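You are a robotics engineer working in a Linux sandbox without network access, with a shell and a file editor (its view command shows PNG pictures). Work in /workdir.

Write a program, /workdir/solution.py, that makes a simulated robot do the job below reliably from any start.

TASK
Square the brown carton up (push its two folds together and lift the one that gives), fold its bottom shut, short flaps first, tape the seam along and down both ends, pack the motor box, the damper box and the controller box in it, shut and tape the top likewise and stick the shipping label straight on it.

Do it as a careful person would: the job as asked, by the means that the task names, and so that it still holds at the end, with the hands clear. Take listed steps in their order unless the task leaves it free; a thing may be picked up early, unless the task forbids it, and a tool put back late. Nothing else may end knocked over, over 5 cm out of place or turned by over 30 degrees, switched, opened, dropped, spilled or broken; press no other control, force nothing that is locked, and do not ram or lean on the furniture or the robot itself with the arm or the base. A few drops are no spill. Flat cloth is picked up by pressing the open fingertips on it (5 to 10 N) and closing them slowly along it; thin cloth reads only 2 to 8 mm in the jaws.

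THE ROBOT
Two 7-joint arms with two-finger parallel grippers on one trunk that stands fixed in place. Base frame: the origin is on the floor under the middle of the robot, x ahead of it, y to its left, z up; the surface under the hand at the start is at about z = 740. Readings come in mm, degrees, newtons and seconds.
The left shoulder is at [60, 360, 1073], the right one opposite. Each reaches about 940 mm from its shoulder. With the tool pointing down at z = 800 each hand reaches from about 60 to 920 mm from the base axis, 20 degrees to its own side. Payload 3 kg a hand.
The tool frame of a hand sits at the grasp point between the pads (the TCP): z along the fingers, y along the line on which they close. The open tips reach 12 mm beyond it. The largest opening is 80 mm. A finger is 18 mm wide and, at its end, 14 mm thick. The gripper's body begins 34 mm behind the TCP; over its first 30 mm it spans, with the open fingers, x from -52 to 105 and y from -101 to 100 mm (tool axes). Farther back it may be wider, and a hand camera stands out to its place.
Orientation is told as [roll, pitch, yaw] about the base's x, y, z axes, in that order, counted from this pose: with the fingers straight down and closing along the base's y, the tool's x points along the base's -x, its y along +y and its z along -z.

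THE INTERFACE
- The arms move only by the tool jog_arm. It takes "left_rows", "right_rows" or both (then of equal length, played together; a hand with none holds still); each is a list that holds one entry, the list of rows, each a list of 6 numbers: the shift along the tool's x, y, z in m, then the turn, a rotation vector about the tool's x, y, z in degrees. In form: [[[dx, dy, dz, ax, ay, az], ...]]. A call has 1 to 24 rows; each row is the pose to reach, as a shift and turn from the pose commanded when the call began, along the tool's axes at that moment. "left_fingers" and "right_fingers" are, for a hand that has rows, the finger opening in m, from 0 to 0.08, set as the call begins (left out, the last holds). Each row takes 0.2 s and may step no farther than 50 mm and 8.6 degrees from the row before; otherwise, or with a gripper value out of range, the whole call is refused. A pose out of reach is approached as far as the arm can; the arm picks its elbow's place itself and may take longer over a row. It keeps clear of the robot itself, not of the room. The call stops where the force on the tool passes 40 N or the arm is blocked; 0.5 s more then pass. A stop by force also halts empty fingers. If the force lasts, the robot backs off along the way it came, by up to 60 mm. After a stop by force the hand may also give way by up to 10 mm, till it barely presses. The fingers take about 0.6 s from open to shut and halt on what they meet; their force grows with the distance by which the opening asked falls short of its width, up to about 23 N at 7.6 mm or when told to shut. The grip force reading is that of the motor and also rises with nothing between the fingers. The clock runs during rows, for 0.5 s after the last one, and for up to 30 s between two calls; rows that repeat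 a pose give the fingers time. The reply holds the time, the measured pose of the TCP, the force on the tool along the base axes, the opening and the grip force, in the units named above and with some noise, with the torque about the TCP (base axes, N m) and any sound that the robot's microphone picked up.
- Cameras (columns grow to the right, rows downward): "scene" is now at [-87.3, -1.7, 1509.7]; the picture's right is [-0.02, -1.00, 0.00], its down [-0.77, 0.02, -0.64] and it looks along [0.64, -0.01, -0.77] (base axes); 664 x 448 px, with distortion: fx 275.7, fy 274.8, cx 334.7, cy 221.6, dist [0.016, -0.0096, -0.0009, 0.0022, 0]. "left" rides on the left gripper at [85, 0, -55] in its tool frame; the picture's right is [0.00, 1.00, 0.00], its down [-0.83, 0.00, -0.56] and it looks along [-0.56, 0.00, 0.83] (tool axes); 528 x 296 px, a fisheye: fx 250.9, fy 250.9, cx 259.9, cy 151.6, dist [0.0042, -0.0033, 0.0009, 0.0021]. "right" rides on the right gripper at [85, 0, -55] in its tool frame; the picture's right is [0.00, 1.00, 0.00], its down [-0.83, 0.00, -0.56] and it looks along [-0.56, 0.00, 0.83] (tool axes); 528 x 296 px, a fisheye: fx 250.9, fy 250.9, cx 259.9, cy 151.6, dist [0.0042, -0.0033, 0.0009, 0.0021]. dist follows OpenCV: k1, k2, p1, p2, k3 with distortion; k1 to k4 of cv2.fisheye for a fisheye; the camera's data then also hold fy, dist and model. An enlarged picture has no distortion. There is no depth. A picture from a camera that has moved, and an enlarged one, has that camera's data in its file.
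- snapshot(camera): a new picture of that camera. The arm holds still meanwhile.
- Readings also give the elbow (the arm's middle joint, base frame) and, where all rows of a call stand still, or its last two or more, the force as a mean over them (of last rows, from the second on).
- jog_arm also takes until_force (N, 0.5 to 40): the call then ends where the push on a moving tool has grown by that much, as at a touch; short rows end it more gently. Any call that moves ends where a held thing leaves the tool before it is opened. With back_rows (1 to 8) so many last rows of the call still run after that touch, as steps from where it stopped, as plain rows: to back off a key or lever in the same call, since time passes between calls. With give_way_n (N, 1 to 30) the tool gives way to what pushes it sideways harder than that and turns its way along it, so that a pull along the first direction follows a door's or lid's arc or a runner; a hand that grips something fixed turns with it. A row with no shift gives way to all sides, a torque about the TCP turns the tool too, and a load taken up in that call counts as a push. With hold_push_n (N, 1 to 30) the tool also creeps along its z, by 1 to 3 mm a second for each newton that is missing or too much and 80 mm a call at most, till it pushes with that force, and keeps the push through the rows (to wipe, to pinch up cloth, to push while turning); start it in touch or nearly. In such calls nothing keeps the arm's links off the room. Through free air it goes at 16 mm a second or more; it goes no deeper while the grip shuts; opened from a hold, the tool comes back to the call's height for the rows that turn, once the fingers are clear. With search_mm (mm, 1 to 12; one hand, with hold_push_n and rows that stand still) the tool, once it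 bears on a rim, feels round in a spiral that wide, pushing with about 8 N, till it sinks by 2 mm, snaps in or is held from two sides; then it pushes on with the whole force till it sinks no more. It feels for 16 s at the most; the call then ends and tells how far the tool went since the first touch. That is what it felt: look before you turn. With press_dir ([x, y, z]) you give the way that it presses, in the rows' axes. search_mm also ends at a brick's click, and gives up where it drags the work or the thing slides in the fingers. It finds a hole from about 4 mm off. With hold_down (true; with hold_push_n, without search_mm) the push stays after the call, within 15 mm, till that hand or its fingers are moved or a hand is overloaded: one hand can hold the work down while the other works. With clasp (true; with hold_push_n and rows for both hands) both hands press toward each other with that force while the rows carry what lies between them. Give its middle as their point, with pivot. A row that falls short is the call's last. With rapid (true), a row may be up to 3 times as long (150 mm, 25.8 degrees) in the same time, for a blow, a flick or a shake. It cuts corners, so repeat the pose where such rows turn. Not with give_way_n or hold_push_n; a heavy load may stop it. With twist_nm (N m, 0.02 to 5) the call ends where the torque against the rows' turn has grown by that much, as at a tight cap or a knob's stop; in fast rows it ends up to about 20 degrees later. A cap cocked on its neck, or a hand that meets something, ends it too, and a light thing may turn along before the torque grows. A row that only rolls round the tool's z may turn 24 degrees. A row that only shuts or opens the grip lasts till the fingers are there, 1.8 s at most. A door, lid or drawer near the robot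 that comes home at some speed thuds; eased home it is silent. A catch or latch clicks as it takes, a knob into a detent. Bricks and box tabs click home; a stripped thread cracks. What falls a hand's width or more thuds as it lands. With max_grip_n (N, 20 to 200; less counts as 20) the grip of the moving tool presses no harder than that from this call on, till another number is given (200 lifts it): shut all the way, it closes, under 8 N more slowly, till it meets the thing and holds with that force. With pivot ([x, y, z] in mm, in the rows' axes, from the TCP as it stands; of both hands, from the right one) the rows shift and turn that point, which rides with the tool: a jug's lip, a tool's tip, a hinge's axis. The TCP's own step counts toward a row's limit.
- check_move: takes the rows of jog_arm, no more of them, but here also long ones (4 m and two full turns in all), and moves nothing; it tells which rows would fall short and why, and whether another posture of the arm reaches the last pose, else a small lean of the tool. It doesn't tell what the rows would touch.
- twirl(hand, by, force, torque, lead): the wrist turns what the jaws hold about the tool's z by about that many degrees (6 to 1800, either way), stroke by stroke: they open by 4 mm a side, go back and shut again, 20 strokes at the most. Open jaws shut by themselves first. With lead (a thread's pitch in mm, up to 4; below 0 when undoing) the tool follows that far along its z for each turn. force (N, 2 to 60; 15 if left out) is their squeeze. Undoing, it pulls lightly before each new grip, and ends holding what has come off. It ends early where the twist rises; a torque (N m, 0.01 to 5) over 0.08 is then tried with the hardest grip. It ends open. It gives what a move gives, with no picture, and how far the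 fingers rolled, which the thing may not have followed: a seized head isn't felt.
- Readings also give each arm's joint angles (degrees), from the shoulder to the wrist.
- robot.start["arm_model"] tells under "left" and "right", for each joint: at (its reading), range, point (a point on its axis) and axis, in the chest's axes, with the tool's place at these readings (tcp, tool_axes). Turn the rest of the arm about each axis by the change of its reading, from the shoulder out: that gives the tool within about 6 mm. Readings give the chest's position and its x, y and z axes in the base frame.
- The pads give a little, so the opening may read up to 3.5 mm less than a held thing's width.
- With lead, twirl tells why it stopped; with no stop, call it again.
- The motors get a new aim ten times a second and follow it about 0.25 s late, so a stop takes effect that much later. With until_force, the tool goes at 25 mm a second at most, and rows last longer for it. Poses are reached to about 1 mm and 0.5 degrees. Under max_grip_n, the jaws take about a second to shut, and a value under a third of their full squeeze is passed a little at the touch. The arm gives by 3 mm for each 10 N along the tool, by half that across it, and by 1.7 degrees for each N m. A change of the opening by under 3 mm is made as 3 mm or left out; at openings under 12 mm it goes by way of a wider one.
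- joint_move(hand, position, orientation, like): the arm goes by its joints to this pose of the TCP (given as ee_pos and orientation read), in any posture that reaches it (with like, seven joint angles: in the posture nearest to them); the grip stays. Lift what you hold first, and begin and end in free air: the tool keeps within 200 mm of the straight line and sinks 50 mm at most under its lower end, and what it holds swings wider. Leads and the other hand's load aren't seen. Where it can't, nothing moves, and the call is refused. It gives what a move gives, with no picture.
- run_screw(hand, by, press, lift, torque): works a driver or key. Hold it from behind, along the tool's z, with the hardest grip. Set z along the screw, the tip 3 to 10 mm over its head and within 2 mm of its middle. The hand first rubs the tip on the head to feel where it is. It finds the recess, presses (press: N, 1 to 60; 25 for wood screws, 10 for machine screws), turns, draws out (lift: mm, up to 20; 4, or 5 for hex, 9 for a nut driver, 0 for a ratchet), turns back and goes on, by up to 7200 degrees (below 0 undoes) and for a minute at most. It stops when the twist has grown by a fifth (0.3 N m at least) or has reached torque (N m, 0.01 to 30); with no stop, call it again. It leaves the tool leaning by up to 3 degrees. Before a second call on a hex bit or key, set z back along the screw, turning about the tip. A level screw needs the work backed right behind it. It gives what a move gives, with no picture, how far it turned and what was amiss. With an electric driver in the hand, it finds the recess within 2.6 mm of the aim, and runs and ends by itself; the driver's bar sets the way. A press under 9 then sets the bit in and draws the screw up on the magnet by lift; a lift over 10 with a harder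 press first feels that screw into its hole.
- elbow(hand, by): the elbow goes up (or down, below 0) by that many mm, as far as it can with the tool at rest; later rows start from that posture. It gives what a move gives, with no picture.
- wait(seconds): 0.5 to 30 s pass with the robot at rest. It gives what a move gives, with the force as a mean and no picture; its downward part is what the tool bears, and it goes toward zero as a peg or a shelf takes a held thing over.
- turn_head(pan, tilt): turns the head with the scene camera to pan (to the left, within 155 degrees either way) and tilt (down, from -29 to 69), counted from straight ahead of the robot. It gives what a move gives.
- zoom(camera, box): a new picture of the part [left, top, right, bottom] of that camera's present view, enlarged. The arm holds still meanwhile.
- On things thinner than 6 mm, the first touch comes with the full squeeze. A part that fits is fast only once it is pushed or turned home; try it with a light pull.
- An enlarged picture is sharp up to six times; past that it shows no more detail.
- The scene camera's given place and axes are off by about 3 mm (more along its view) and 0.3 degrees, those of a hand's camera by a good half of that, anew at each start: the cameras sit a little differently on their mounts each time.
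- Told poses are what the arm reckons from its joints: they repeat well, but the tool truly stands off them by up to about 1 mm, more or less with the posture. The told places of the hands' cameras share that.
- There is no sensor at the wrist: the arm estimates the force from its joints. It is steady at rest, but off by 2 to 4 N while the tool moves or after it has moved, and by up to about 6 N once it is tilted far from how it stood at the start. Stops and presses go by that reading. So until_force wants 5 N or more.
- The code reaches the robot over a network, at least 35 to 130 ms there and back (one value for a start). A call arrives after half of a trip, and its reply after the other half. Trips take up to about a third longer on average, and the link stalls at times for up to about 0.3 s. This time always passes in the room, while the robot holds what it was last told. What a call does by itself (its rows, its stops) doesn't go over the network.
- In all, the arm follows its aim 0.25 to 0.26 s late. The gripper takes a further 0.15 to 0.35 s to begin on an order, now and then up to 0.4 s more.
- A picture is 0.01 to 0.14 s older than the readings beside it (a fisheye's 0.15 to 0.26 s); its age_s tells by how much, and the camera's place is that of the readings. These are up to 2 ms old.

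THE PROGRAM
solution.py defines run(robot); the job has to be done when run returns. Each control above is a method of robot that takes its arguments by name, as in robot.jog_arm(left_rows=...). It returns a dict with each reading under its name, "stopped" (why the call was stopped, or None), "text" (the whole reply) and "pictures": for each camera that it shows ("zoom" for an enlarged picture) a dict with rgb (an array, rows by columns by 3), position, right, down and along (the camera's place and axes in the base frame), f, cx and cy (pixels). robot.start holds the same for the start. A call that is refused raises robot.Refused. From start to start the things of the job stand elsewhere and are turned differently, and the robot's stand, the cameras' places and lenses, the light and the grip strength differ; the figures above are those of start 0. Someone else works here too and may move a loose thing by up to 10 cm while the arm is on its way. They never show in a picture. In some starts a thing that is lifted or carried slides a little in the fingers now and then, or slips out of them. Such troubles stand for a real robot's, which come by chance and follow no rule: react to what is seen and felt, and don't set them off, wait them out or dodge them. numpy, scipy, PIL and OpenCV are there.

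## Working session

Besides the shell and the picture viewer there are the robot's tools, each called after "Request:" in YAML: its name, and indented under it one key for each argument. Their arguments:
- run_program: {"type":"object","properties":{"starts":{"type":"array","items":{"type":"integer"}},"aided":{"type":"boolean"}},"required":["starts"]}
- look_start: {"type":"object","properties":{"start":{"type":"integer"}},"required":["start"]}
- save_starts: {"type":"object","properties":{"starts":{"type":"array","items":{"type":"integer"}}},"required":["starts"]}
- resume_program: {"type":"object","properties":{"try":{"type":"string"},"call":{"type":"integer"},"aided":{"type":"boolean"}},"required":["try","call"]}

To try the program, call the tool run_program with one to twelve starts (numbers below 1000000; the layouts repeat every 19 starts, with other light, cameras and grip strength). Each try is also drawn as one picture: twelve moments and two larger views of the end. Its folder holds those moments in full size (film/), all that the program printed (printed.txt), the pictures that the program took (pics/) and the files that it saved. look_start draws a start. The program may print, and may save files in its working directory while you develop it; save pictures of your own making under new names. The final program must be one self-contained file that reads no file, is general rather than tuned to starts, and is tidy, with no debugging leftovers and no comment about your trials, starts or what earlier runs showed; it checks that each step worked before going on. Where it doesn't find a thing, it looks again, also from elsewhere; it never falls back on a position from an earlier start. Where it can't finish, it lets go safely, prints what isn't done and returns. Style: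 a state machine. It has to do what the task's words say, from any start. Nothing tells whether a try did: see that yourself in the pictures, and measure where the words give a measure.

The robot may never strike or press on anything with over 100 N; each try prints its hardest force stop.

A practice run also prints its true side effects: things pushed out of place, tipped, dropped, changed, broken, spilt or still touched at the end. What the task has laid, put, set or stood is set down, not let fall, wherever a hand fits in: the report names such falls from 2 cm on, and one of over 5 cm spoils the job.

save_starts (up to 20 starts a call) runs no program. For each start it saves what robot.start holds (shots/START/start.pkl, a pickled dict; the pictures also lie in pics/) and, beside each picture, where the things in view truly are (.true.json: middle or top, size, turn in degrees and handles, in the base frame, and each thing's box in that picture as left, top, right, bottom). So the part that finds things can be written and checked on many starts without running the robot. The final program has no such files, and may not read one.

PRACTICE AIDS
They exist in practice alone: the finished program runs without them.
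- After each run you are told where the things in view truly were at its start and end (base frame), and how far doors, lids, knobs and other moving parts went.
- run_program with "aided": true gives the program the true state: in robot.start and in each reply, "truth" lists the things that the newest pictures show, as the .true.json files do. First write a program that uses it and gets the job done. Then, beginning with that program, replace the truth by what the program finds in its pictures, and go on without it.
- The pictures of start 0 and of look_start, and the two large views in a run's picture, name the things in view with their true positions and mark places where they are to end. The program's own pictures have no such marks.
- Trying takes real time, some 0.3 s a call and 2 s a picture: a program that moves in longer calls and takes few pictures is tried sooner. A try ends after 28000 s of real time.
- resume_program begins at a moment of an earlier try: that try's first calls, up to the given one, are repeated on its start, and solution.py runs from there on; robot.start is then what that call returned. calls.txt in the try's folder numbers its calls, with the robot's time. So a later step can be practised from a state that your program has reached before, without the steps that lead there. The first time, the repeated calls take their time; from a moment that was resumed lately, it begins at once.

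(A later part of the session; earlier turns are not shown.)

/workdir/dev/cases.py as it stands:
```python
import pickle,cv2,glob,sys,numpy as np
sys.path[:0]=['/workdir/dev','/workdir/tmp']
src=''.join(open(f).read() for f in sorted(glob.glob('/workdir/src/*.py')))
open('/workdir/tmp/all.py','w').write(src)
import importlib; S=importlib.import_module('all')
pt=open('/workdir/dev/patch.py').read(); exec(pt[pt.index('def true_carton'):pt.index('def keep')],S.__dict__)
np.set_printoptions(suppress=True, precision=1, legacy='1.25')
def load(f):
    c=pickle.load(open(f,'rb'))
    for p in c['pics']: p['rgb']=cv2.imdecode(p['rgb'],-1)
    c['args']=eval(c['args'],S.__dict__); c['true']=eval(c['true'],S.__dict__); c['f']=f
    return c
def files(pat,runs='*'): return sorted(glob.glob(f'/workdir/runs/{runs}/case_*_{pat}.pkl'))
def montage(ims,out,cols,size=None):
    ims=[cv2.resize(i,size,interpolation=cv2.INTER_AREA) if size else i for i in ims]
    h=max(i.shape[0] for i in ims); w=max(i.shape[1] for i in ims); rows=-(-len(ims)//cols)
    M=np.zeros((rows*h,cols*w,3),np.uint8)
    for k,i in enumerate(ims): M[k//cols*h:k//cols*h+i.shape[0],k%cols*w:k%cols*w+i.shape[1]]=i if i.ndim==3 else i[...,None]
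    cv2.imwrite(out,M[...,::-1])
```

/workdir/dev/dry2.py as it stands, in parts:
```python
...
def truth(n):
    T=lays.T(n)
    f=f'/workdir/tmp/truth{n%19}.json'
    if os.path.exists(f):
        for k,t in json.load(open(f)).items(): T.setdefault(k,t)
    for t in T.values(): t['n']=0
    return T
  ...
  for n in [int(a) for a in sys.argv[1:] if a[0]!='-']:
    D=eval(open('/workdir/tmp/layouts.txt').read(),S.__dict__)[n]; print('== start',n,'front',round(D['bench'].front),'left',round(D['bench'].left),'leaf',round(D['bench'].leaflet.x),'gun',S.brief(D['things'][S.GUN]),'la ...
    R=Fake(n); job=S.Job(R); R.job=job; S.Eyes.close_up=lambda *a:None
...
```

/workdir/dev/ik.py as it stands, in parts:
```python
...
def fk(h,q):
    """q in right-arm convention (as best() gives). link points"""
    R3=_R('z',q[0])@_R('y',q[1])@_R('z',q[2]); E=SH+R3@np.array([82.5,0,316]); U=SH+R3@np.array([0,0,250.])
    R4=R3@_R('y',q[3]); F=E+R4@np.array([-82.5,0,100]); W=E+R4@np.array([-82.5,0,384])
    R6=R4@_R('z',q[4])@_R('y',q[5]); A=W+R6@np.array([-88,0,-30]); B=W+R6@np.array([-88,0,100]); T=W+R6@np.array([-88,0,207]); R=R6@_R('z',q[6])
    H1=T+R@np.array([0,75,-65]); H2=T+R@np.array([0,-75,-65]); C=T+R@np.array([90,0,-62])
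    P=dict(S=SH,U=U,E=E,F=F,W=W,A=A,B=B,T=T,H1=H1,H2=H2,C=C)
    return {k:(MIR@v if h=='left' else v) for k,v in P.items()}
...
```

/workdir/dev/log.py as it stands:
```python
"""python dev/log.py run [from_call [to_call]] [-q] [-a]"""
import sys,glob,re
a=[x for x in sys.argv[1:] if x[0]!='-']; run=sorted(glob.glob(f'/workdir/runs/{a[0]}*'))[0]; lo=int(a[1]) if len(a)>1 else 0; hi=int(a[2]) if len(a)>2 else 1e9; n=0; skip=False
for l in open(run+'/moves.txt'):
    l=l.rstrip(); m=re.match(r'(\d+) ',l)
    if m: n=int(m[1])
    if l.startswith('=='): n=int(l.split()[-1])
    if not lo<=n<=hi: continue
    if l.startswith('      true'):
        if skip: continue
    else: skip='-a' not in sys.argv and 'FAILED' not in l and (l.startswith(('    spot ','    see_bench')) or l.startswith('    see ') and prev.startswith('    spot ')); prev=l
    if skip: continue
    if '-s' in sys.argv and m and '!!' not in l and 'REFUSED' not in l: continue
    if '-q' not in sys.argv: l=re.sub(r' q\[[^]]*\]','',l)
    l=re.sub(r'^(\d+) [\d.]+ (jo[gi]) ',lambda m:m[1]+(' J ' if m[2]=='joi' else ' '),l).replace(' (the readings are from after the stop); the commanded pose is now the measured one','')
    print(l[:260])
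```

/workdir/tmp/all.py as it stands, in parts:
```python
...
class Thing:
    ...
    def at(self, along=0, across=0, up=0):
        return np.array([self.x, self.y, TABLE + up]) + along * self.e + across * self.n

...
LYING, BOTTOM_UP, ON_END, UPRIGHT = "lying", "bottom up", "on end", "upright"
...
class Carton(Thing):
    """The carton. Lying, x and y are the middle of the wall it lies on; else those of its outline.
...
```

```bash
cd /workdir; for r in runs/082*; do echo "# $r"; grep "lay_tape\|see_tape" $r/moves.txt | grep -v "| l \[" | python -c "
import sys,re
o=[]
for l in sys.stdin:
    if 'see_tape' in l: o.append('=> '+l.split()[1]+'\n'); continue
    m=re.search(r'lay_tape:(\d+) \| r \[(.*?)\] F\[(.*?)\]',l); s=l.split('heard:')[1] if 'heard' in l else ''
    k=int(m[1])%100; F=m[3].split(',')
    o.append(f'{k}:{F[0]},{F[2]}'+(f'@{m[2].split(\",\")[2]}' if k in(91,92) else '')+'r'*s.count('rip')+'S'*s.count('snap')+'T'*s.count('thud'))
print(' '.join(o),end='')
"; done; grep -n "def lay_tape" -A30 solution.py | grep "roll(\|bear" | cut -c1-110
```

```text
# runs/082_start40
80:-1,-2 81:3,-3rr 86:0,-2 87:1,6r 88:3,8r 92:3,12@1097rrr 92:0,2@1059rrrr 92:1,3@1059r 93:0,-3 95:-4,-1rr 98:0,-5S 98:0,-1 => True
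# runs/082_start42
80:4,-3 81:7,-4rr 86:5,4r 87:4,5 88:6,7r 92:6,8@1097rr 92:4,0@1060rrrr 92:4,0@1061 93:3,-4r 95:1,-2rr 98:4,-4S 98:3,-3 => True
 80:4,-2 81:7,-3rr 86:4,3r 87:4,3 88:5,5rr 92:4,9@1024rrr 92:6,-1@987rrr 92:4,0@988r 93:4,-4 95:1,-3rr 98:4,-4S 98:4,-3 => True
# runs/082_start45
# runs/082_start47
80:0,-3 81:4,-4rr 86:3,4r 87:3,5 88:0,6r 92:0,9@1100rr 92:-2,2@1060rrrr 92:-1,0@1061r 93:-1,-3 95:-4,-4rr 98:-2,-3S 98:-1,-2 => True
 80:-1,-3 81:2,-4rr 86:4,2r 87:4,5 88:6,0 92:-2,5@1022rrr 92:-2,0@986rrrr 92:-3,0@986r 93:-3,5 95:-2,12rr 98:0,-4S 98:-1,-4 => False
 => False
 80:0,-4 81:3,-2rr 86:3,4r 87:3,4 88:-1,3r 92:-1,8@1024rrr 92:-1,1@986rrr 92:0,-1@987r 93:-2,-2 95:-6,-3rrrS 98:-2,-2S 98:-2,-3 => True
# runs/082_start48
80:2,-4 81:6,-7rr 86:6,3r 87:6,5 88:6,7r 92:5,10@1099rrr 92:2,2@1060rrrr 92:3,1@1060r 93:0,-4 95:-2,-4rr 98:1,-6S 98:2,-7 => True
# runs/082_start49
80:7,-8 81:12,-8rr 86:7,0r 87:8,4 88:8,7r 92:9,8@1099rr 92:8,-1@1060rrrr 92:9,-3@1060r 93:7,-8 95:2,-6rr 98:7,-8S 98:6,-8 => True
# runs/082_start51
# runs/082_start52
80:0,-4 81:6,-5rr 86:3,5r 87:3,3 88:2,3r 92:5,7@1099rrr 92:2,3@1062rrrr 92:0,4@1062r 93:1,-3 95:0,-3r 98:1,-3 98:0,-3S => False
 => False
 80:1,-2 81:7,-4rr 86:2,3r 87:2,4 88:3,8r 92:2,12@1099rrr 92:1,0@1060rrrr 92:2,2@1061r 93:3,-2 95:-3,0rr 98:1,-4S 98:1,-3 => True
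 80:2,-2 81:6,-3rr 86:4,3r 87:4,5 88:5,7rr 92:4,9@1026rrr 92:3,0@987rrr 92:2,2@988r 93:1,-2 95:-3,-1rrrS 98:1,0S 98:2,0 => True
# runs/082_start53
80:2,-6 81:6,-7rr 86:7,-1r 87:6,-5r 88:9,-6 92:4,-6@1088 92:1,-7@1055rST 92:2,-6@1056 93:2,-6 95:2,-6 97:1,-7 95:2,-6 97:1,-7 98:1,-6 98:1,-7# runs/082_start54
80:0,-5 81:4,-4rr 86:0,3r 87:1,5 88:0,8r 92:-1,11@1100rrr 92:0,0@1061rrr 92:-1,4@1060r 93:-1,-5 95:-7,-5rr 98:0,-4S 98:-3,-6 => True
 80:-2,-4 81:4,-6rr 86:0,5r 87:0,5 88:0,4rr 92:-1,12@1026rrr 92:0,-2@988rrr 92:1,2@987r 93:-1,-4 95:-5,-6rrrS 98:-1,-6S 98:-1,-5 => True
# runs/082_start55
80:1,-7 81:4,-9rr 86:1,-3r 87:2,5 88:2,5r 92:3,3@1096rrr 92:2,-4@1059rrr 92:1,-1@1060rS 93:0,-7 95:-3,-6rr 98:0,-8S 98:1,-7 => False
 => False
 80:1,-7 81:4,-7rr 86:3,-7 87:4,5r 88:3,4r 92:2,3@1096rrr 92:1,-4@1058rrrr 92:0,-4@1058r 93:0,-7 95:-3,-6rr 98:0,-9S 98:-1,-8 => True
# runs/082_start56
80:0,-4 81:1,-5r 86:0,3r 87:0,6 88:-1,4r 92:0,5@1098rr 92:-1,-1@1060rrrr 92:-2,-3@1061 93:0,-4r 95:-3,-7 97:-2,-5 95:-4,-5 97:-3,-4 98:-1,-5 98:-2,-5 => False
 => False
 80:0,-3 81:2,-4r 86:1,3r 87:0,3 88:-2,5r 92:-2,6@1097rrr 92:-1,0@1061rrrr 92:0,-1@1061r 93:-2,-5 95:-3,-4 97:-2,-5 95:-4,-4 97:-1,-5 98:-2,-4 98:-1,-5 => False
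 => False
 80:0,-4 81:1,-5r 86:0,4rS 87:0,4 88:1,7r 92:-1,3@1097rr 92:-1,1@1060rrrr 92:-2,0@1060r 93:-1,-5 95:-2,-4 97:-1,-5 95:-4,-6 97:-2,-5 98:0,-5 98:-1,-5 => False
 => False
 80:-1,-4 81:1,-5 80:-2,-4 81:2,-6r 86:0,3r 87:0,5 88:0,7r 92:0,1@1097rrr 92:-2,-2@1060rrrr 92:-2,-1@1061 93:-2,-5r 95:-3,-5 97:-1,-4 95:-4,-4 97:-1,-4 98:-1,-4 98:-1,-4 => False
1674-        def roll(*keys, **how):
1680-            roll((137, 0), (137, -48), step=20)
1681-            if roll((along, -48), (along, -4), step=4.5):
1686-        roll((118, 6), (114, 10), (104, 10), step=3)
1687-        longer = arms.bear_down("right", 9) + 2
1688-        roll((55, 8), step=5)
1692-        roll((0, 7, 24), (-70, 6, 50), (-112, 6.5, 50), step=6, swing=3)
1693-        roll((-121, 6.5, 50), (-126, 2, 50), (-127, -6, 50), (-122, -10, 50), step=3)
1695-            if roll((along, -14, 50), (along, -48, 50), step=4):
1697-            roll((-127, -48, 50), (-127, -10, 50), step=8)
1698-        roll((-150, -48, 50), (-170, -20, 40), (-170, 60, 25), step=8)
```

```bash
cd /workdir; python dev/log.py 082_start53 160 205 | cut -c1-150 | grep -v "^    spot\|true G" | head -60
```

```text
160 tape:1633 use_gun:1662 | r [765,-154,1127] F[1,0,-6] w22
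      held red tape [-35, 17, 1] yaw 107.0 tilt 91 c [780.0, -147.0, 1092.0] z [938.0, 1246.0] h [58, 0, 0]
162 tape:1633 lay_tape:1680 | r [752,-159,1044] F[2,1,-6] w22
      held red tape [-35, 17, 1] yaw 103.0 tilt 91 c [768.0, -152.0, 1009.0] z [855.0, 1163.0] h [59, 0, -1]
164 tape:1633 lay_tape:1681 | r [735,-165,1088] F[6,3,-7] w22 !! heard: rip, rip
      held red tape [-35, 18, 0] yaw 35.0 tilt 91 c [753.0, -159.0, 1054.0] z [897.0, 1210.0] h [59, -1, -1]
166 tape:1633 lay_tape:1686 | r [723,-169,1105] F[7,2,-1] w23 !! heard: rip
      held red tape [-35, 19, 0] yaw 31.0 tilt 91 c [741.0, -162.0, 1071.0] z [913.0, 1230.0] h [58, -2, -1]
168 tape:1633 lay_tape:1687 | r [723,-170,1094] F[6,2,-5] w24 !! heard: rip
      held red tape [-34, 21, 1] yaw 27.0 tilt 91 c [743.0, -162.0, 1061.0] z [901.0, 1221.0] h [58, -5, 0]
170 tape:1633 lay_tape:1688 | r [677,-187,1094] F[9,3,-6] w29
      held red tape [-31, 29, 0] yaw 21.0 tilt 90 c [705.0, -176.0, 1064.0] z [898.0, 1230.0] h [52, -18, 0]
172 tape:1633 lay_tape:1689 | l [600,-148,951] F[1,1,0] w60 !! heard: snap
173 tape:1633 lay_tape:1691 | l [600,-148,929] F[1,0,6] w60
174 tape:1633 lay_tape:1692 | r [547,-236,1088] F[4,0,-6] w22
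175 tape:1633 lay_tape:1692 | r [417,-286,1055] F[1,1,-7] w22 !! heard: rip, snap, thud
176 tape:1633 lay_tape:1692 | r [387,-296,1056] F[2,0,-6] w22
      held red tape [-43, 18, 0] yaw 21.0 tilt 90 c [429.0, -281.0, 1041.0] z [894.0, 1188.0] h [50, 0, 0]
178 tape:1633 lay_tape:1693 | r [378,-301,1040] F[2,1,-6] w22
      held red tape [-44, 17, 1] yaw 21.0 tilt 90 c [419.0, -284.0, 1025.0] z [878.0, 1172.0] h [50, 0, 0]
180 tape:1633 lay_tape:1695 | r [384,-298,1001] F[2,1,-6] w22
      held red tape [-43, 17, 0] yaw 21.0 tilt 90 c [425.0, -283.0, 987.0] z [841.0, 1133.0] h [50, 0, 0]
182 tape:1633 lay_tape:1697 | r [373,-302,1039] F[1,1,-7] w22
      held red tape [-43, 17, 0] yaw 21.0 tilt 90 c [414.0, -286.0, 1025.0] z [879.0, 1171.0] h [50, 0, -1]
184 tape:1633 lay_tape:1695 | r [388,-296,1002] F[2,0,-6] w22
      held red tape [-43, 18, -1] yaw 21.0 tilt 90 c [430.0, -281.0, 988.0] z [841.0, 1134.0] h [49, 0, 0]
186 tape:1633 lay_tape:1697 | r [373,-302,1040] F[1,1,-7] w22
      held red tape [-44, 17, 0] yaw 21.0 tilt 90 c [415.0, -286.0, 1025.0] z [879.0, 1172.0] h [51, 0, 0]
188 tape:1633 lay_tape:1698 | r [389,-296,1130] F[1,0,-6] w22
189 tape:1633 lay_tape:1698 | r [395,-293,1143] F[1,0,-7] w22
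      held red tape [-44, 17, -1] yaw 21.0 tilt 90 c [427.0, -282.0, 1111.0] z [946.0, 1277.0] h [51, 0, 0]
191 tape:1633 use_gun:1665 | l [578,-92,1051] F[1,1,0] w60
192 tape:1633 lay_gun:1701 | r [395,-294,1203] F[1,0,-8] w22
      held red tape [-43, 17, 0] yaw 21.0 tilt 90 c [427.0, -282.0, 1171.0] z [1005.0, 1336.0] h [50, 0, 1]
194 tape:1633 lay_gun:1702 | r [629,-596,902] F[-1,1,-5] w22
195 tape:1633 lay_gun:1702 | r [629,-596,788] F[-1,1,-5] w22
      held red tape [-43, 18, 0] yaw 10.0 tilt 0 c [668.0, -571.0, 787.0] z [757.0, 817.0] h [50, 1, 0]
197 tape:1633 lay_gun:1703 | r [629,-597,769] F[-1,1,-5] w22
      held red tape [-44, 18, 0] yaw 10.0 tilt 0 c [669.0, -572.0, 769.0] z [740.0, 798.0] h [50, 1, 0]
199 tape:1633 lay_gun:1704 | r [629,-597,769] F[-1,1,-2] w50
200 tape:1633 lay_gun:1705 | r [629,-597,818] F[0,1,-2] w50
201 tape:1633 rise:1275 | l [579,-91,1079] F[1,0,0] w60 | r [629,-596,1072] F[1,0,-2] w50
202 J tape:1634 view:1308 | l [569,-73,1156] F[1,0,0] w60
203 J tape:1634 view:1308 | r [568,-364,1155] F[-1,1,-1] w50
    see_carton  FAILED the carton is not to be seen 2.6s
      true C(163.5 -332.0 57.0 upright 92.6 0 0 0 0 False)
```

```bash
cd /workdir; cat > tmp/t1.py <<'E'
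import sys; sys.path.insert(0,'dev')
from cases import *
ims=[]
for r,k in(('47',1),('52',0),('55',0),('56',0)):
    d=load(files('see_tape','082_start'+r)[k]); ims+= [d['pics'][0]['rgb'],d['pics'][2]['rgb']]
montage(ims,'tmp/m.png',4,(300,300))
E
python tmp/t1.py; python dev/log.py 082_start56 | grep -A42 -m1 "== tape" | grep "held\|see_carton\|true C\|see tape\|true G" | cut -c1-150
```

```text
    see tape gun G(512.4 -469.5 25.0) 0.3s
      true G(510.0 -469.0 25.0)
      held red tape [-31, 17, 0] yaw 25.0 tilt 0 c [510.0, -471.0, 769.0] z [740.0, 798.0] h [63, 0, -1]
      held red tape [-31, 18, 0] yaw 105.0 tilt 90 c [668.0, -37.0, 1096.0] z [942.0, 1250.0] h [62, 0, -1]
      held red tape [-30, 18, 0] yaw 102.0 tilt 90 c [656.0, -43.0, 1013.0] z [859.0, 1167.0] h [62, 0, 0]
      held red tape [-31, 18, 0] yaw 30.0 tilt 90 c [640.0, -51.0, 1058.0] z [901.0, 1215.0] h [62, -1, -1]
      held red tape [-32, 17, 0] yaw 162.0 tilt 90 c [626.0, -58.0, 1071.0] z [917.0, 1225.0] h [62, 0, -1]
      held red tape [-32, 17, 0] yaw 166.0 tilt 90 c [626.0, -58.0, 1071.0] z [917.0, 1225.0] h [62, 0, -1]
      held red tape [-32, 17, 0] yaw 156.0 tilt 90 c [582.0, -80.0, 1071.0] z [917.0, 1225.0] h [62, 0, -1]
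      held red tape [-30, 19, 0] yaw 26.0 tilt 90 c [317.0, -212.0, 1056.0] z [913.0, 1199.0] h [63, -3, 0]
      held red tape [-32, 17, -1] yaw 25.0 tilt 89 c [309.0, -217.0, 1037.0] z [890.0, 1185.0] h [62, 0, 0]
      held red tape [-32, 17, -1] yaw 25.0 tilt 89 c [313.0, -214.0, 998.0] z [848.0, 1147.0] h [62, 2, 0]
      held red tape [-32, 17, -1] yaw 25.0 tilt 89 c [304.0, -219.0, 1037.0] z [888.0, 1186.0] h [62, 2, 1]
      held red tape [-33, 16, 0] yaw 25.0 tilt 89 c [317.0, -212.0, 996.0] z [843.0, 1148.0] h [62, 4, 1]
      held red tape [-33, 15, -1] yaw 25.0 tilt 89 c [304.0, -219.0, 1035.0] z [884.0, 1187.0] h [61, 4, 1]Traceback (most recent call last):
  File "/workdir/dev/log.py", line 16, in <module>
    print(l[:260])
    ~~~~~^^^^^^^^^
BrokenPipeError: [Errno 32] Broken pipe
```

View /workdir/tmp/m.png

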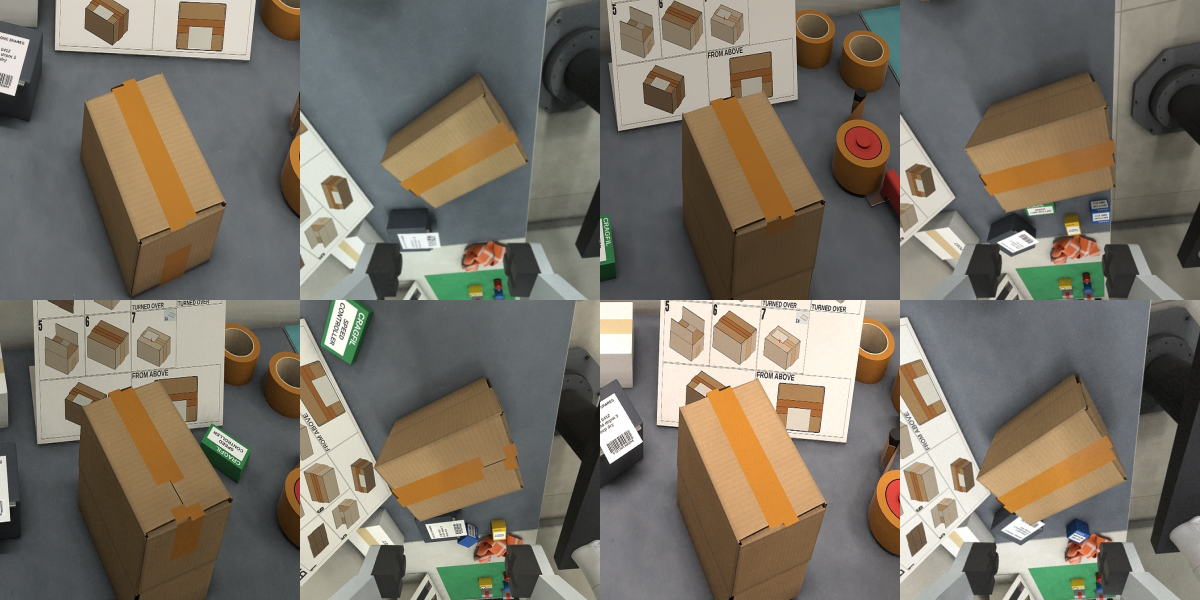

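```bash
cd /workdir; python dev/log.py 082_start40 | grep -B7 -A3 "left the tool" | grep -v "let_go\|^--" | cut -c1-190; python dev/log.py 082_start40 | grep -m1 -B6 "changed by" | cut -c1-150;  python dev/log.py 082_start49 | grep -m1 -B6 "changed by" | cut -c1-150; python dev/log.py 082_start54 | grep -m1 -B6 -A30 "changed by" | grep -v "let_go\|survey\|see_carton\|true C"| cut -c1-150 | head -14; python dev/log.py 082_start48 -q | grep -m1 -B7 "blocked" | cut -c1-150
```

```text
12 clear_table:1476 look_down_at:1366 | r [392,-18,930] F[1,0,1] w80
    see motor box B(380.8 -11.9 -86.0 56 56 50 0) 0.3s
      true B(383.0 -15.0 -86.0 56 56 50 0)
14 clear_table:1476 take_box:1380 | r [381,-12,820] F[0,1,-1] w80
15 clear_table:1476 take_box:1381 | r [381,-12,780] F[1,0,1] w80
16 clear_table:1476 take_box:1382 | r [381,-12,780] F[0,-1,1] w56
      held motor bo [3, 0, 15] yaw -86.0 tilt 0 c [381.0, -15.0, 765.0] z [740.0, 790.0]
18 clear_table:1476 carry:1433 | r [404,-17,851] F[-2,1,0] w2 !! stopped in row 5 (right hand): the held thing left the tool; the commanded pose is now the measured one
29 clear_table:1476 look_down_at:1366 | r [383,-14,930] F[1,0,0] w80
    see motor box B(373.1 -13.6 6.8 56 56 50 0) 0.2s
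      true B(376.0 -13.0 6.0 56 56 50 0)
31 clear_table:1476 take_box:1380 | r [373,-13,820] F[-1,-2,2] w80
32 clear_table:1476 take_box:1381 | r [373,-14,780] F[0,-1,1] w80
33 clear_table:1476 take_box:1382 | r [373,-14,780] F[0,-1,1] w56
      held motor bo [3, 0, 15] yaw -84.0 tilt 0 c [376.0, -13.0, 765.0] z [740.0, 790.0]
35 clear_table:1476 carry:1433 | r [392,-16,850] F[0,-1,-2] w2 !! stopped in row 5 (right hand): the held thing left the tool; the commanded pose is now the measured one
274 J pack:1744 | l [390,600,1119] F[-1,0,0] w60
275 J pack:1745 approach:1259 | r [648,-44,1020] F[1,1,0] w60
276 pack:1745 look_down_at:1366 | r [648,-45,933] F[2,-1,0] w80
    see motor box B(643.4 -46.3 -179.2 56 56 50 0) 0.2s
      true B(640.0 -48.0 -179.0 56 56 50 0)
278 pack:1745 take_box:1380 | r [652,-46,823] F[2,0,-1] w80
279 pack:1745 take_box:1381 | r [652,-46,788] F[2,1,0] w80 !! stopped in row 5 (right hand): the force on the tool changed by as much as was asked; th
213 J pack:1744 | l [390,600,1120] F[0,-1,-1] w60
214 J pack:1745 approach:1259 | r [575,106,1019] F[1,-1,-1] w69
215 pack:1745 look_down_at:1366 | r [594,123,922] F[2,0,-1] w80
    see damper box B(606.7 146.3 -125.2 70 45 35 0) 0.3s
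      true B(607.0 142.0 -125.0 70 45 35 0)
217 pack:1745 take_box:1380 | r [592,126,811] F[1,0,-2] w67
218 pack:1745 take_box:1381 | r [594,127,786] F[0,1,2] w67 !! stopped in row 5 (right hand): the force on the tool changed by as much as was asked; th
== clear_table 10
11 J clear_table:1476 approach:1259 | r [472,100,1012] F[-1,1,2] w80
12 clear_table:1476 look_down_at:1366 | r [472,99,930] F[0,1,1] w80
    see motor box B(467.4 99.6 -32.5 56 56 50 0) 0.3s
      true B(469.0 102.0 -32.0 56 56 50 0)
14 clear_table:1476 take_box:1380 | r [467,100,820] F[0,1,2] w80
15 clear_table:1476 take_box:1381 | r [467,100,802] F[2,-1,3] w80 !! stopped in row 4 (right hand): the force on the tool changed by as much as was as
    spot_carton  C(524.8 -113.4 -83.0 lying 2 0 0 0 0 False) 1.3s
== clear_table 23
24 J clear_table:1476 carry:1428 | l [389,601,1120] F[2,0,-2] w80
25 J clear_table:1476 approach:1259 | r [470,40,1012] F[-2,0,4] w80
26 clear_table:1476 look_down_at:1366 | r [470,39,930] F[1,0,1] w80
    see motor box B(466.3 39.2 56.5 56 56 50 0) 0.2s
      true B(466.0 42.0 56.0 56 56 50 0)
201 pack:1745 take_box:1381 | r [469,-1,782] F[0,0,3] w80 q[59,30,-16,128,-63,22,-55]
202 pack:1745 take_box:1382 | r [469,0,782] F[0,0,2] w56 q[59,30,-16,128,-63,22,-55]
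      held motor bo [-2, 1, 19] yaw -20.0 tilt 0 c [476.0, -4.0, 765.0] z [740.0, 790.0]
204 pack:1751 | r [560,-282,985] F[0,2,0] w56 q[38,3,-21,130,-34,58,-59]
      held motor bo [-3, 0, 19] yaw -83.0 tilt 0 c [561.0, -289.0, 967.0] z [942.0, 992.0]
206 pack:1753 | r [565,-316,858] F[-1,0,0] w56 q[39,19,-27,133,-36,39,-56]
      held motor bo [-2, 0, 19] yaw -82.0 tilt 0 c [566.0, -323.0, 841.0] z [816.0, 866.0]
208 pack:1754 | r [568,-313,806] F[0,1,-3] w56 q[37,27,-26,131,-36,32,-52] !! the right forearm leant on something, up to 44 N / hardest press of baseTraceback (most recent call last):
  File "/workdir/dev/log.py", line 16, in <module>
    print(l[:260])
    ~~~~~^^^^^^^^^
BrokenPipeError: [Errno 32] Broken pipe
```

```bash
cd /workdir; grep "^==" runs/082_start45/moves.txt | cut -c4- | paste -sd' '; python dev/log.py 082_start45 | grep -m1 -B8 -A1 "take_box.* w[0-9] *$" | cut -c1-140; python dev/log.py 082_start45 165 212 | grep -v "view\|approach\|rise" | cut -c1-140 | tail -22; grep -o "'folding_site.*'gun_home" runs/082_start45/states.txt | tail -1 | sed 's/shear[^)]*//g';  python dev/log.py 082_start51 90 112 | cut -c1-170
```

```text
survey 0 clear_table 10 survey 20 clear_table 25 slide_carton 42 square 63 stand_carton 83 fold_short_flaps 101 fold_short_flaps 113 fold_short_flaps 125 fold_short_flaps 137 fold_short_flaps 149 fold_short_flaps 161 fold_short_flaps 173 fold_short_flaps 185 turn_for_short_flaps 197
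      true C(513.0 -38.0 -83.0 lying 2.0 0 0 0 0 False)
== clear_table 10
11 J clear_table:1476 approach:1259 | r [552,142,1011] F[1,0,0] w80
12 clear_table:1476 look_down_at:1366 | r [552,141,930] F[0,0,0] w80
    see motor box B(545.2 135.4 13.5 56 56 50 0) 0.3s
      true B(548.0 139.0 13.0 56 56 50 0)
14 clear_table:1476 take_box:1380 | r [545,136,820] F[0,0,0] w80
15 clear_table:1476 take_box:1381 | r [546,135,781] F[0,0,0] w80
16 clear_table:1476 take_box:1382 | r [546,135,781] F[0,0,0] w0
      held motor bo [25, -98, 15] yaw 103.0 tilt 0 c [547.0, 236.0, 765.0] z [740.0, 790.0]
    see_carton  C(496.8 -69.5 -70.3 bottom up 88.8 3.0 1.5 101 26 False) 0.8s
      true C(495.0 -70.5 -70.0 bottom up 88.6 1.3 1.2 97.9 97.8 False)
== fold_short_flaps 185
188 fold_short_flaps:1601 | l [436,100,967] F[1,-1,-1] w80 | r [557,-239,968] F[0,0,0] w79
189 fold_short_flaps:1602 | l [462,26,902] F[2,1,1] w80 | r [531,-165,902] F[0,-1,0] w79
190 fold_short_flaps:1602 | l [450,62,891] F[3,-1,3] w80 | r [545,-201,891] F[-2,3,3] w80
191 465.6 wai fold_short_flaps:1604
192 fold_short_flaps:1605 | l [434,105,987] F[0,0,-2] w80 | r [559,-244,987] F[1,0,-2] w79
    see_carton  C(495.3 -69.5 -69.8 bottom up 89.8 3.0 1.5 101 26 False) 0.7s
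      true C(494.0 -70.5 -70.0 bottom up 88.9 1.3 1.2 97.9 98.0 False)
== turn_for_short_flaps 197
198 J turn_for_short_flaps:1591 turn_carton:1580 | r [430,-501,1120] F[2,2,0] w79
200 turn_for_short_flaps:1591 turn_carton:1582 | l [554,-23,1022] F[-1,1,1] w44
201 turn_for_short_flaps:1591 turn_carton:1583 | l [561,-34,974] F[0,-1,0] w44
202 turn_for_short_flaps:1591 pinch:1568 | l [562,-34,974] F[0,-1,0] w3
203 turn_for_short_flaps:1591 turn_carton:1585 | l [570,-51,974] F[1,2,0] w3
204 turn_for_short_flaps:1591 unpinch:1572 | l [570,-51,974] F[0,0,-1] w30
205 turn_for_short_flaps:1591 unpinch:1573 | l [564,-41,1017] F[2,0,-1] w30
    see_carton  C(501.3 -77.8 -75.0 bottom up 87.8 3.0 1.5 101 26 False) 0.8s
      true C(500.0 -78.5 -75.0 bottom up 87.4 1.2 1.2 97.8 97.9 False)
211 J let_go:1930 let_go:1293 | l [390,600,1120] F[0,-1,-1] w30
212 J let_go:1930 let_go:1293 | r [430,-500,1120] F[0,0,0] w79
'folding_site': Carton(x=500.970799639428, y=-80, yaw=-75, stance='bottom up', ), 'taping_site': Carton(x=500.970799639428, y=-80, yaw=25, stance='bottom up', ), 'gun_home
90 J clear_table:1476 approach:1259 | r [488,-28,1095] F[2,1,1] w65
91 clear_table:1476 look_down_at:1366 | r [488,-29,930] F[0,1,1] w80
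    see motor box B(485.5 -28.8 -77.0 56 56 50 0) 0.2s
      true B(486.0 -31.0 -77.0 56 56 50 0)
93 clear_table:1476 take_box:1380 | r [485,-29,820] F[0,1,1] w80
94 clear_table:1476 take_box:1381 | r [485,-28,780] F[0,2,1] w80
95 clear_table:1476 take_box:1382 | r [485,-29,780] F[0,1,0] w56
      held motor bo [3, -1, 15] yaw 13.0 tilt 0 c [487.0, -32.0, 765.0] z [740.0, 790.0]
97 clear_table:1476 carry:1433 | r [522,-471,831] F[1,0,0] w56
98 clear_table:1476 carry:1433 | r [521,-470,792] F[1,1,-1] w56
      held motor bo [3, 0, 15] yaw 45.0 tilt 0 c [523.0, -472.0, 778.0] z [752.0, 803.0]
100 clear_table:1476 carry:1434 | r [522,-470,780] F[1,1,-1] w56
      held motor bo [3, 1, 15] yaw 45.0 tilt 0 c [523.0, -472.0, 765.0] z [740.0, 790.0]
102 clear_table:1476 release_box:1387 | r [522,-470,780] F[0,1,0] w69
103 clear_table:1476 release_box:1388 | r [521,-470,800] F[2,1,0] w69
104 clear_table:1476 rise:1275 | r [521,-470,1095] F[1,1,1] w69
== fold_short_flaps 104
105 J fold_short_flaps:1600 approach:1259 | r [753,-385,1108] F[0,0,0] w69
106 J fold_short_flaps:1600 approach:1259 | l [443,-166,1108] F[1,0,-1] w30
107 fold_short_flaps:1601 | l [452,-171,968] F[2,1,-1] w80 | r [747,-380,975] F[2,1,12] w80
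108 fold_short_flaps:1602 | l [518,-218,925] F[3,0,-2] w80 | r [687,-330,951] F[-3,2,11] w80 !! stopped in row 21 (right hand): the force on the tool passed its limit at 
109 let_go:1930 let_go:1293 | l [518,-217,924] F[2,0,-1] w80
110 let_go:1930 rise:1275 | l [518,-217,1048] F[2,0,-1] w80 !! left hand out of reach, approached as far as the arm can: row 4 (row 4: the arm would meet the other arm; s
111 let_go:1930 let_go:1293 | r [687,-331,951] F[-1,2,9] w80
112 let_go:1930 rise:1275 | r [689,-331,1101] F[0,2,0] w80
```

```bash
cd /workdir; grep "forearm" runs/082_start48/moves.txt | cut -c100-600; python dev/log.py 082_start51 62 90 | grep "see_carton\|true C\|==" | cut -c1-120;  python dev/log.py 082_start55 | grep -A70 -m1 "== spread" | grep "held\|==\|packed\|true C" | cut -c1-130 | tail -12; python dev/log.py 082_start55 330 415 | grep "held\|==\|packed\|true C\|!!" | cut -c1-130 | tail -22; python dev/log.py 082_start56 | grep "held contr\|see contr" | cut -c1-130; cat > tmp/t1.py <<'E'
import sys; sys.path.insert(0,'dev')
from cases import *
ims=[p['rgb'] for p in load(files('see_carton','082_start45')[-3])['pics']]
ims+=[load(files('see_packed_con','082_start55')[0])['pics'][0]['rgb']]
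ims+=[p['rgb'] for p in load(files('see_carton','082_start55')[-4])['pics'][:1]]
ims+=[load(files('spot_carton','082_start48')[-1])['pics'][0]['rgb'],load(files('spot_carton','082_start56')[-1])['pics'][0]['rgb']]
montage(ims,'tmp/m.png',3,(400,400))
E
python tmp/t1.py
```

```text
orearm leant on something, up to 44 N / hardest press of base, trunk or arm so far: 43 N / stopped in row 13 (right hand): the arm was blocked (forearm on something outside); the commanded pose is now the measured one
    see_carton  C(598.5 -274.8 -35.4 bottom up 87.5 0 2.0 0 0 False) 2.2s
      true C(598.5 -276.5 -35.0 bottom up 86.8 0.3 0.1 0.3 0.0 False)
== clear_table 77
== clear_table 89
      held motor bo [-2, 0, 18] yaw 150.0 tilt 90 c [534.0, -315.0, 772.0] z [744.0, 800.0]
    see_packed motor box 3038.9701757152084 0.0s
      true C(528.5 -277.0 8.0 upright 92.5 -38.6 -38.5 0.0 0.0 False)
== pack 323
      held damper b [-29, 2, 5] yaw 179.0 tilt 0 c [426.0, 117.0, 757.0] z [740.0, 775.0]
      held damper b [-28, 0, 5] yaw -173.0 tilt 0 c [524.0, -250.0, 956.0] z [938.0, 973.0]
      held damper b [-29, 0, 5] yaw -173.0 tilt 0 c [524.0, -242.0, 834.0] z [816.0, 851.0]
      held damper b [-29, -1, 5] yaw -173.0 tilt 0 c [525.0, -250.0, 765.0] z [747.0, 782.0]
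    see_packed damper box 1350.6480628912627 0.0s
      true C(528.5 -275.0 8.0 upright 92.5 -38.5 -38.3 0.0 0.0 False)
== pack 346
      held controll [6, -1, 10] yaw 45.0 tilt 0 c [672.0, -502.0, 755.0] z [740.0, 770.0]
      held damper b [-28, 0, 5] yaw -173.0 tilt 0 c [524.0, -250.0, 956.0] z [938.0, 973.0]
      held damper b [-29, 0, 5] yaw -173.0 tilt 0 c [524.0, -242.0, 834.0] z [816.0, 851.0]
      held damper b [-29, -1, 5] yaw -173.0 tilt 0 c [525.0, -250.0, 765.0] z [747.0, 782.0]
    see_packed damper box 1350.6480628912627 0.0s
      true C(528.5 -275.0 8.0 upright 92.5 -38.5 -38.3 0.0 0.0 False)
== pack 346
      held controll [6, -1, 10] yaw 45.0 tilt 0 c [672.0, -502.0, 755.0] z [740.0, 770.0]
      held controll [2, 0, 9] yaw -82.0 tilt 0 c [529.0, -278.0, 957.0] z [942.0, 972.0]
      held controll [1, 0, 9] yaw -81.0 tilt 0 c [532.0, -297.0, 881.0] z [866.0, 896.0]
      held controll [2, 0, 9] yaw -82.0 tilt 0 c [533.0, -297.0, 814.0] z [799.0, 829.0]
    see_packed controller box 2749.2615646627814 0.0s
      true C(528.5 -275.0 8.0 upright 92.5 -38.5 -38.3 0.0 0.0 False)
== raise_flaps 370
      true C(528.5 -275.0 8.0 upright 92.5 -1.2 4.0 0.0 0.0 False)
== turn_for_short_flaps 381
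      true C(532.0 -281.0 -34.0 upright 92.5 -1.2 3.9 0.0 0.0 False)
== fold_short_flaps 394
398 fold_short_flaps:1602 | l [398,-188,892] F[-13,12,0] w78 | r [667,-378,897] F[10,-6,-4] w78 !! stopped in row 8 (left hand): t
== survey 404
      true C(494.0 -238.0 -37.0 upright 92.5 -1.6 3.6 0.8 1.3 False)
      true C(494.0 -238.0 -37.0 upright 92.5 -1.6 3.6 0.8 1.3 False)
== turn_for_short_flaps 409
    see controller box B(475.4 135.9 50.5 90 52 30 0) 0.2s
      held controll [-1, 0, 5] yaw -130.0 tilt 0 c [475.0, 135.0, 755.0] z [740.0, 770.0]
      held controll [0, 0, 3] yaw -180.0 tilt 35 c [703.0, -519.0, 778.0] z [740.0, 816.0]
      held controll [-2, 0, -6] yaw 179.0 tilt 34 c [703.0, -519.0, 778.0] z [740.0, 816.0]
```

View /workdir/tmp/m.png

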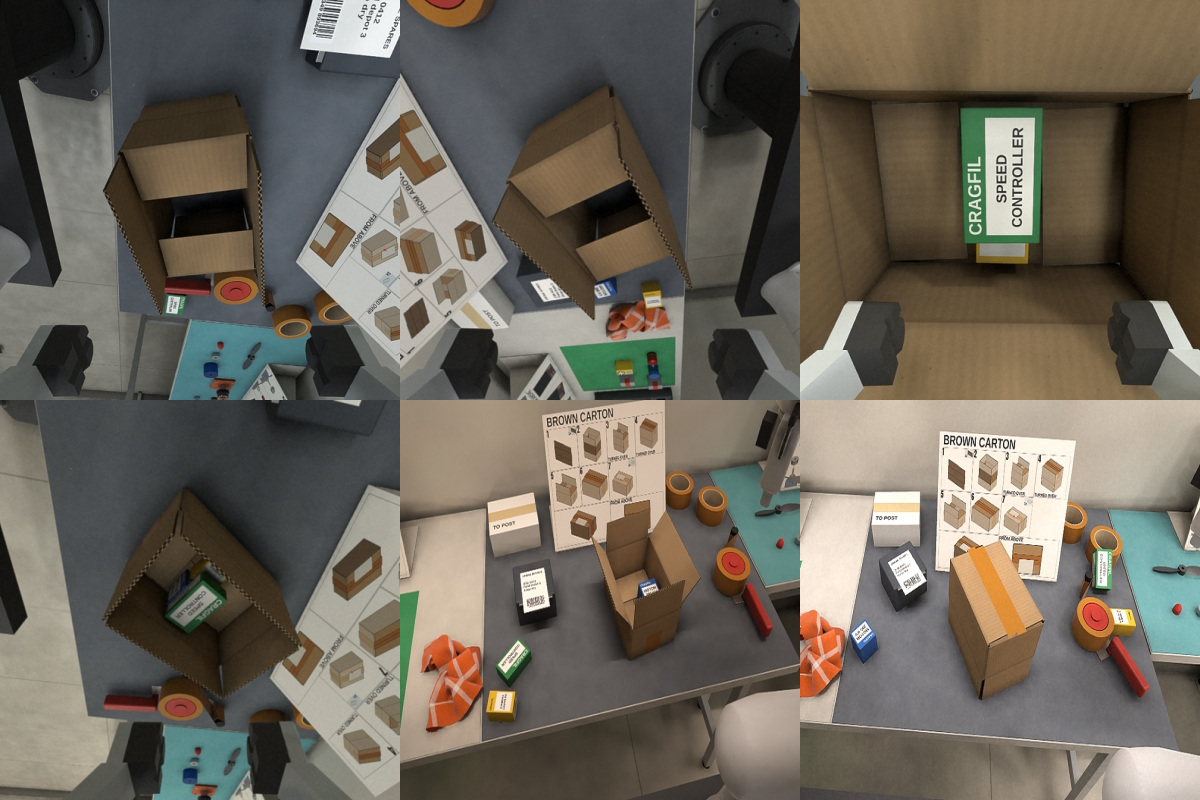

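```bash
cd /workdir; cat > tmp/t1.py <<'E'
import sys,re,json; sys.path.insert(0,'dev')
from cases import *
from all import *
import all as S, ik
D=eval(open('/workdir/tmp/layouts.txt').read(),S.__dict__)
for n in range(0,19,2):
    T=[t for f in glob.glob(f'shots/{n}/pics/*scene*true.json') for t in (lambda j:j if isinstance(j,list) else j['things'])(json.load(open(f)))]
    b=D[n]['bench']; print(n,[(t['name'][:9],round(t['centre'][0]-b.front),round(t['centre'][1]-b.left),t['size']) for t in T if 'roll' in t['name'] or 'parcel' in t['name']])
print(open('dev/ik.py').read()[open('dev/ik.py').read().index('def fk'):][:900])
for r in sorted(glob.glob('runs/08[12]*')):
    L=open(r+'/moves.txt').read().split('\n'); c=None; k=0
    for i,l in enumerate(L):
        m=re.search(r'true C\((\S+) (\S+) (\S+) upright',l)
        if m: c=Carton(*map(float,m.groups()),UPRIGHT,90,-39,-39)
        if ' pack:' in l and c and ('release_box' in L[i+2] if i+2<len(L) else 0 or 'blocked' in l) or 'blocked' in l:
            if 'release_box' in l: continue
            m=re.search(r'q\[(.*?)\]',l)
            if m:
                q=list(map(float,m[1].split(','))); P=ik.fk('right',q); k+=1
                if k==1 or 'blocked' in l: print(r[5:],q,{a:((P[a]-c.at())@np.array([c.e,c.n,Z]).T).round().tolist() for a in('F','W','A') if a in P})
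E
python tmp/t1.py | sed 's/\.0//g'
```

```text
0 [('controlle', 187, -69, [90, 52, 30])]
2 [('controlle', 124, -54, [90, 52, 30])]
4 [('controlle', 182, -82, [90, 52, 30])]
6 [('controlle', 225, -176, [90, 52, 30])]
8 [('controlle', 221, -69, [90, 52, 30])]
10 [('controlle', 149, -99, [90, 52, 30])]
12 [('controlle', 221, -95, [90, 52, 30])]
14 [('controlle', 238, -236, [90, 52, 30])]
16 [('controlle', 182, -181, [90, 52, 30])]
18 [('controlle', 195, -171, [90, 52, 30])]
def fk(h,q):
    """q in right-arm convention (as best() gives). link points"""
    R3=_R('z',q[0])@_R('y',q[1])@_R('z',q[2]); E=SH+R3@np.array([82.5,0,316]); U=SH+R3@np.array([0,0,250.])
    R4=R3@_R('y',q[3]); F=E+R4@np.array([-82.5,0,100]); W=E+R4@np.array([-82.5,0,384])
    R6=R4@_R('z',q[4])@_R('y',q[5]); A=W+R6@np.array([-88,0,-30]); B=W+R6@np.array([-88,0,100]); T=W+R6@np.array([-88,0,207]); R=R6@_R('z',q[6])
    H1=T+R@np.array([0,75,-65]); H2=T+R@np.array([0,-75,-65]); C=T+R@np.array([90,0,-62])
    P=dict(S=SH,U=U,E=E,F=F,W=W,A=A,B=B,T=T,H1=H1,H2=H2,C=C)
    return {k:(MIR@v if h=='left' else v) for k,v in P.items()}
CAPS=[('S','U',65),('U','E',65),('E','F',65),('F','W',60),('W','A',50),('A','B',48),('H1','H2',33),('B','T',15),('B','C',18)]
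def segd(a,b,c,d):
    t=np.linspace(0,1,12)[:,None]; return np.linalg.norm((a+(b-a)*t)[:,None]-(c+(d-c)*t)[None],axis=2).min()
def gap(ql,
081_start39 [8, 27, 19, 130, -53, 49, -28] {'F': [-141, -68, 523], 'W': [-41, 2, 266], 'A': [0, 85, 254]}
081_start44 [3, 36, 12, 112, -52, 50, -42] {'F': [-205, -33, 502], 'W': [-55, 11, 264], 'A': [5, 82, 258]}
081_start46 [-21, 42, 34, 112, -66, 59, -37] {'F': [-197, -90, 482], 'W': [-52, 5, 257], 'A': [2, 80, 248]}
082_start42 [0, 42, 33, 110, -57, 64, -28] {'F': [-160, -130, 485], 'W': [-42, 1, 263], 'A': [-0, 83, 250]}
082_start47 [36, 34, -8, 115, -33, 47, -43] {'F': [-201, -24, 507], 'W': [-57, 14, 265], 'A': [1, 86, 259]}
082_start48 [37, 27, -26, 131, -36, 32, -52] {'F': [-189, 59, 525], 'W': [-67, 21, 272], 'A': [2, 84, 272]}
082_start49 [2, 31, 8, 122, -55, 43, -42] {'F': [-193, -12, 511], 'W': [-63, 8, 259], 'A': [-3, 79, 252]}
082_start52 [-28, 45, 42, 112, -72, 64, -35] {'F': [-197, -114, 476], 'W': [-50, 2, 262], 'A': [1, 79, 251]}
082_start54 [54, 32, -33, 128, -21, 34, -55] {'F': [-203, 61, 510], 'W': [-69, 25, 262], 'A': [3, 83, 264]}
082_start55 [14, 24, -2, 134, -54, 37, -38] {'F': [-159, 9, 526], 'W': [-52, 13, 263], 'A': [1, 88, 255]}
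```

```bash
cd /workdir; grep "^20[468] \|^209 \|^210 " runs/082_start48/moves.txt | cut -c1-130; ls runs/082_start48/film | paste -sd' '; grep -h "leant" runs/*/moves.txt | cut -c1-170 | head; python - <<'E'
import json,glob
for f in sorted(glob.glob('/workdir/runs/08[12]*/truth.json')):
    T=json.load(open(f)); c=T.get('landing cloth',{}).get('centre')
    o=[(k[:7],[round(t['centre'][0]-c[0]+160),round(t['centre'][1]-c[1]+59)],t['size']) for k,t in T.items() if k.startswith(('spare tape','outgoing'))] if c else None
    if o: print(f[14:25],o)
E
```

```text
204 401.9 jog pack:1751 | r [560,-282,985] F[0,2,0] w56 q[38,3,-21,130,-34,58,-59]
206 404.3 jog pack:1753 | r [565,-316,858] F[-1,0,0] w56 q[39,19,-27,133,-36,39,-56]
208 408.5 jog pack:1754 | r [568,-313,806] F[0,1,-3] w56 q[37,27,-26,131,-36,32,-52] !! the right forearm leant on something, up t
209 410.1 jog let_go:1930 let_go:1293 | r [568,-313,806] F[0,0,-1] w76 q[37,27,-26,131,-36,32,-52] !! hardest press of base, trunk
210 412.0 jog let_go:1930 rise:1275 | r [567,-313,1020] F[0,2,0] w76 q[39,-1,-25,129,-35,60,-63] !! hardest press of base, trunk o
00_0s.png 01_38s.png 02_55s.png 03_81s.png 04_112s.png 05_134s.png 06_171s.png 07_206s.png 08_263s.png 09_335s.png 10_393s.png 11_484s.png
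264 517.0 jog pack:1745 take_box:1381 | r [799,-378,784] F[-2,1,1] w80 q[13,60,-13,71,-23,56,-69] !! the right forearm leant on something, up to 12 N
265 519.0 jog pack:1745 take_box:1382 | r [798,-377,783] F[-2,3,2] w56 q[13,60,-13,71,-23,56,-69] !! the right forearm leant on something, up to 6 N
208 408.5 jog pack:1754 | r [568,-313,806] F[0,1,-3] w56 q[37,27,-26,131,-36,32,-52] !! the right forearm leant on something, up to 44 N / hardest press of base, trunk or
251 483.5 jog pack:1754 | r [558,-232,794] F[2,-2,4] w56 q[54,32,-33,128,-21,34,-55] !! the right forearm leant on something, up to 40 N / hardest press of base, trunk or
253 484.9 jog pack:1755 release_box:1387 | r [558,-231,793] F[-1,0,2] w69 q[54,33,-33,128,-21,34,-55] !! the right forearm leant on something, up to 45 N / hardest press 
254 486.0 jog pack:1755 release_box:1388 | r [555,-236,808] F[1,0,1] w69 q[55,30,-34,129,-22,36,-55] !! the right forearm leant on something, up to 41 N / hardest press o
081_start38 [('spare t', [600, -785], [108.0, 108.0, 48.0])]
081_start39 [('outgoin', [560, -135], [170.0, 130.0, 70.0]), ('spare t', [510, -885], [108.0, 108.0, 48.0])]
081_start41 [('spare t', [510, -885], [108.0, 108.0, 48.0])]
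081_start44 [('outgoin', [560, -135], [170.0, 130.0, 70.0]), ('spare t', [510, -885], [108.0, 108.0, 48.0])]
081_start46 [('spare t', [510, -885], [108.0, 108.0, 48.0]), ('outgoin', [560, -135], [170.0, 130.0, 70.0])]
081_start50 [('spare t', [510, -885], [108.0, 108.0, 48.0])]
082_start40 [('outgoin', [560, -135], [170.0, 130.0, 70.0]), ('spare t', [510, -885], [108.0, 108.0, 48.0])]
082_start42 [('spare t', [510, -885], [108.0, 108.0, 48.0]), ('outgoin', [560, -135], [170.0, 130.0, 70.0])]
082_start45 [('spare t', [510, -885], [108.0, 108.0, 48.0])]
082_start47 [('spare t', [510, -885], [108.0, 108.0, 48.0]), ('outgoin', [560, -135], [170.0, 130.0, 70.0])]
082_start48 [('outgoin', [560, -135], [170.0, 130.0, 70.0]), ('spare t', [510, -885], [108.0, 108.0, 48.0])]
082_start49 [('outgoin', [560, -135], [170.0, 130.0, 70.0]), ('spare t', [510, -885], [108.0, 108.0, 48.0])]
082_start51 [('outgoin', [560, -135], [170.0, 130.0, 70.0])]
082_start52 [('outgoin', [560, -135], [170.0, 130.0, 70.0]), ('spare t', [510, -885], [108.0, 108.0, 48.0])]
082_start53 [('outgoin', [560, -135], [170.0, 130.0, 70.0]), ('spare t', [510, -885], [108.0, 108.0, 48.0])]
082_start54 [('outgoin', [560, -135], [170.0, 130.0, 70.0]), ('spare t', [510, -885], [108.0, 108.0, 48.0])]
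082_start55 [('outgoin', [560, -135], [170.0, 130.0, 70.0]), ('spare t', [600, -785], [108.0, 108.0, 48.0])]
082_start56 [('spare t', [510, -885], [108.0, 108.0, 48.0])]
```

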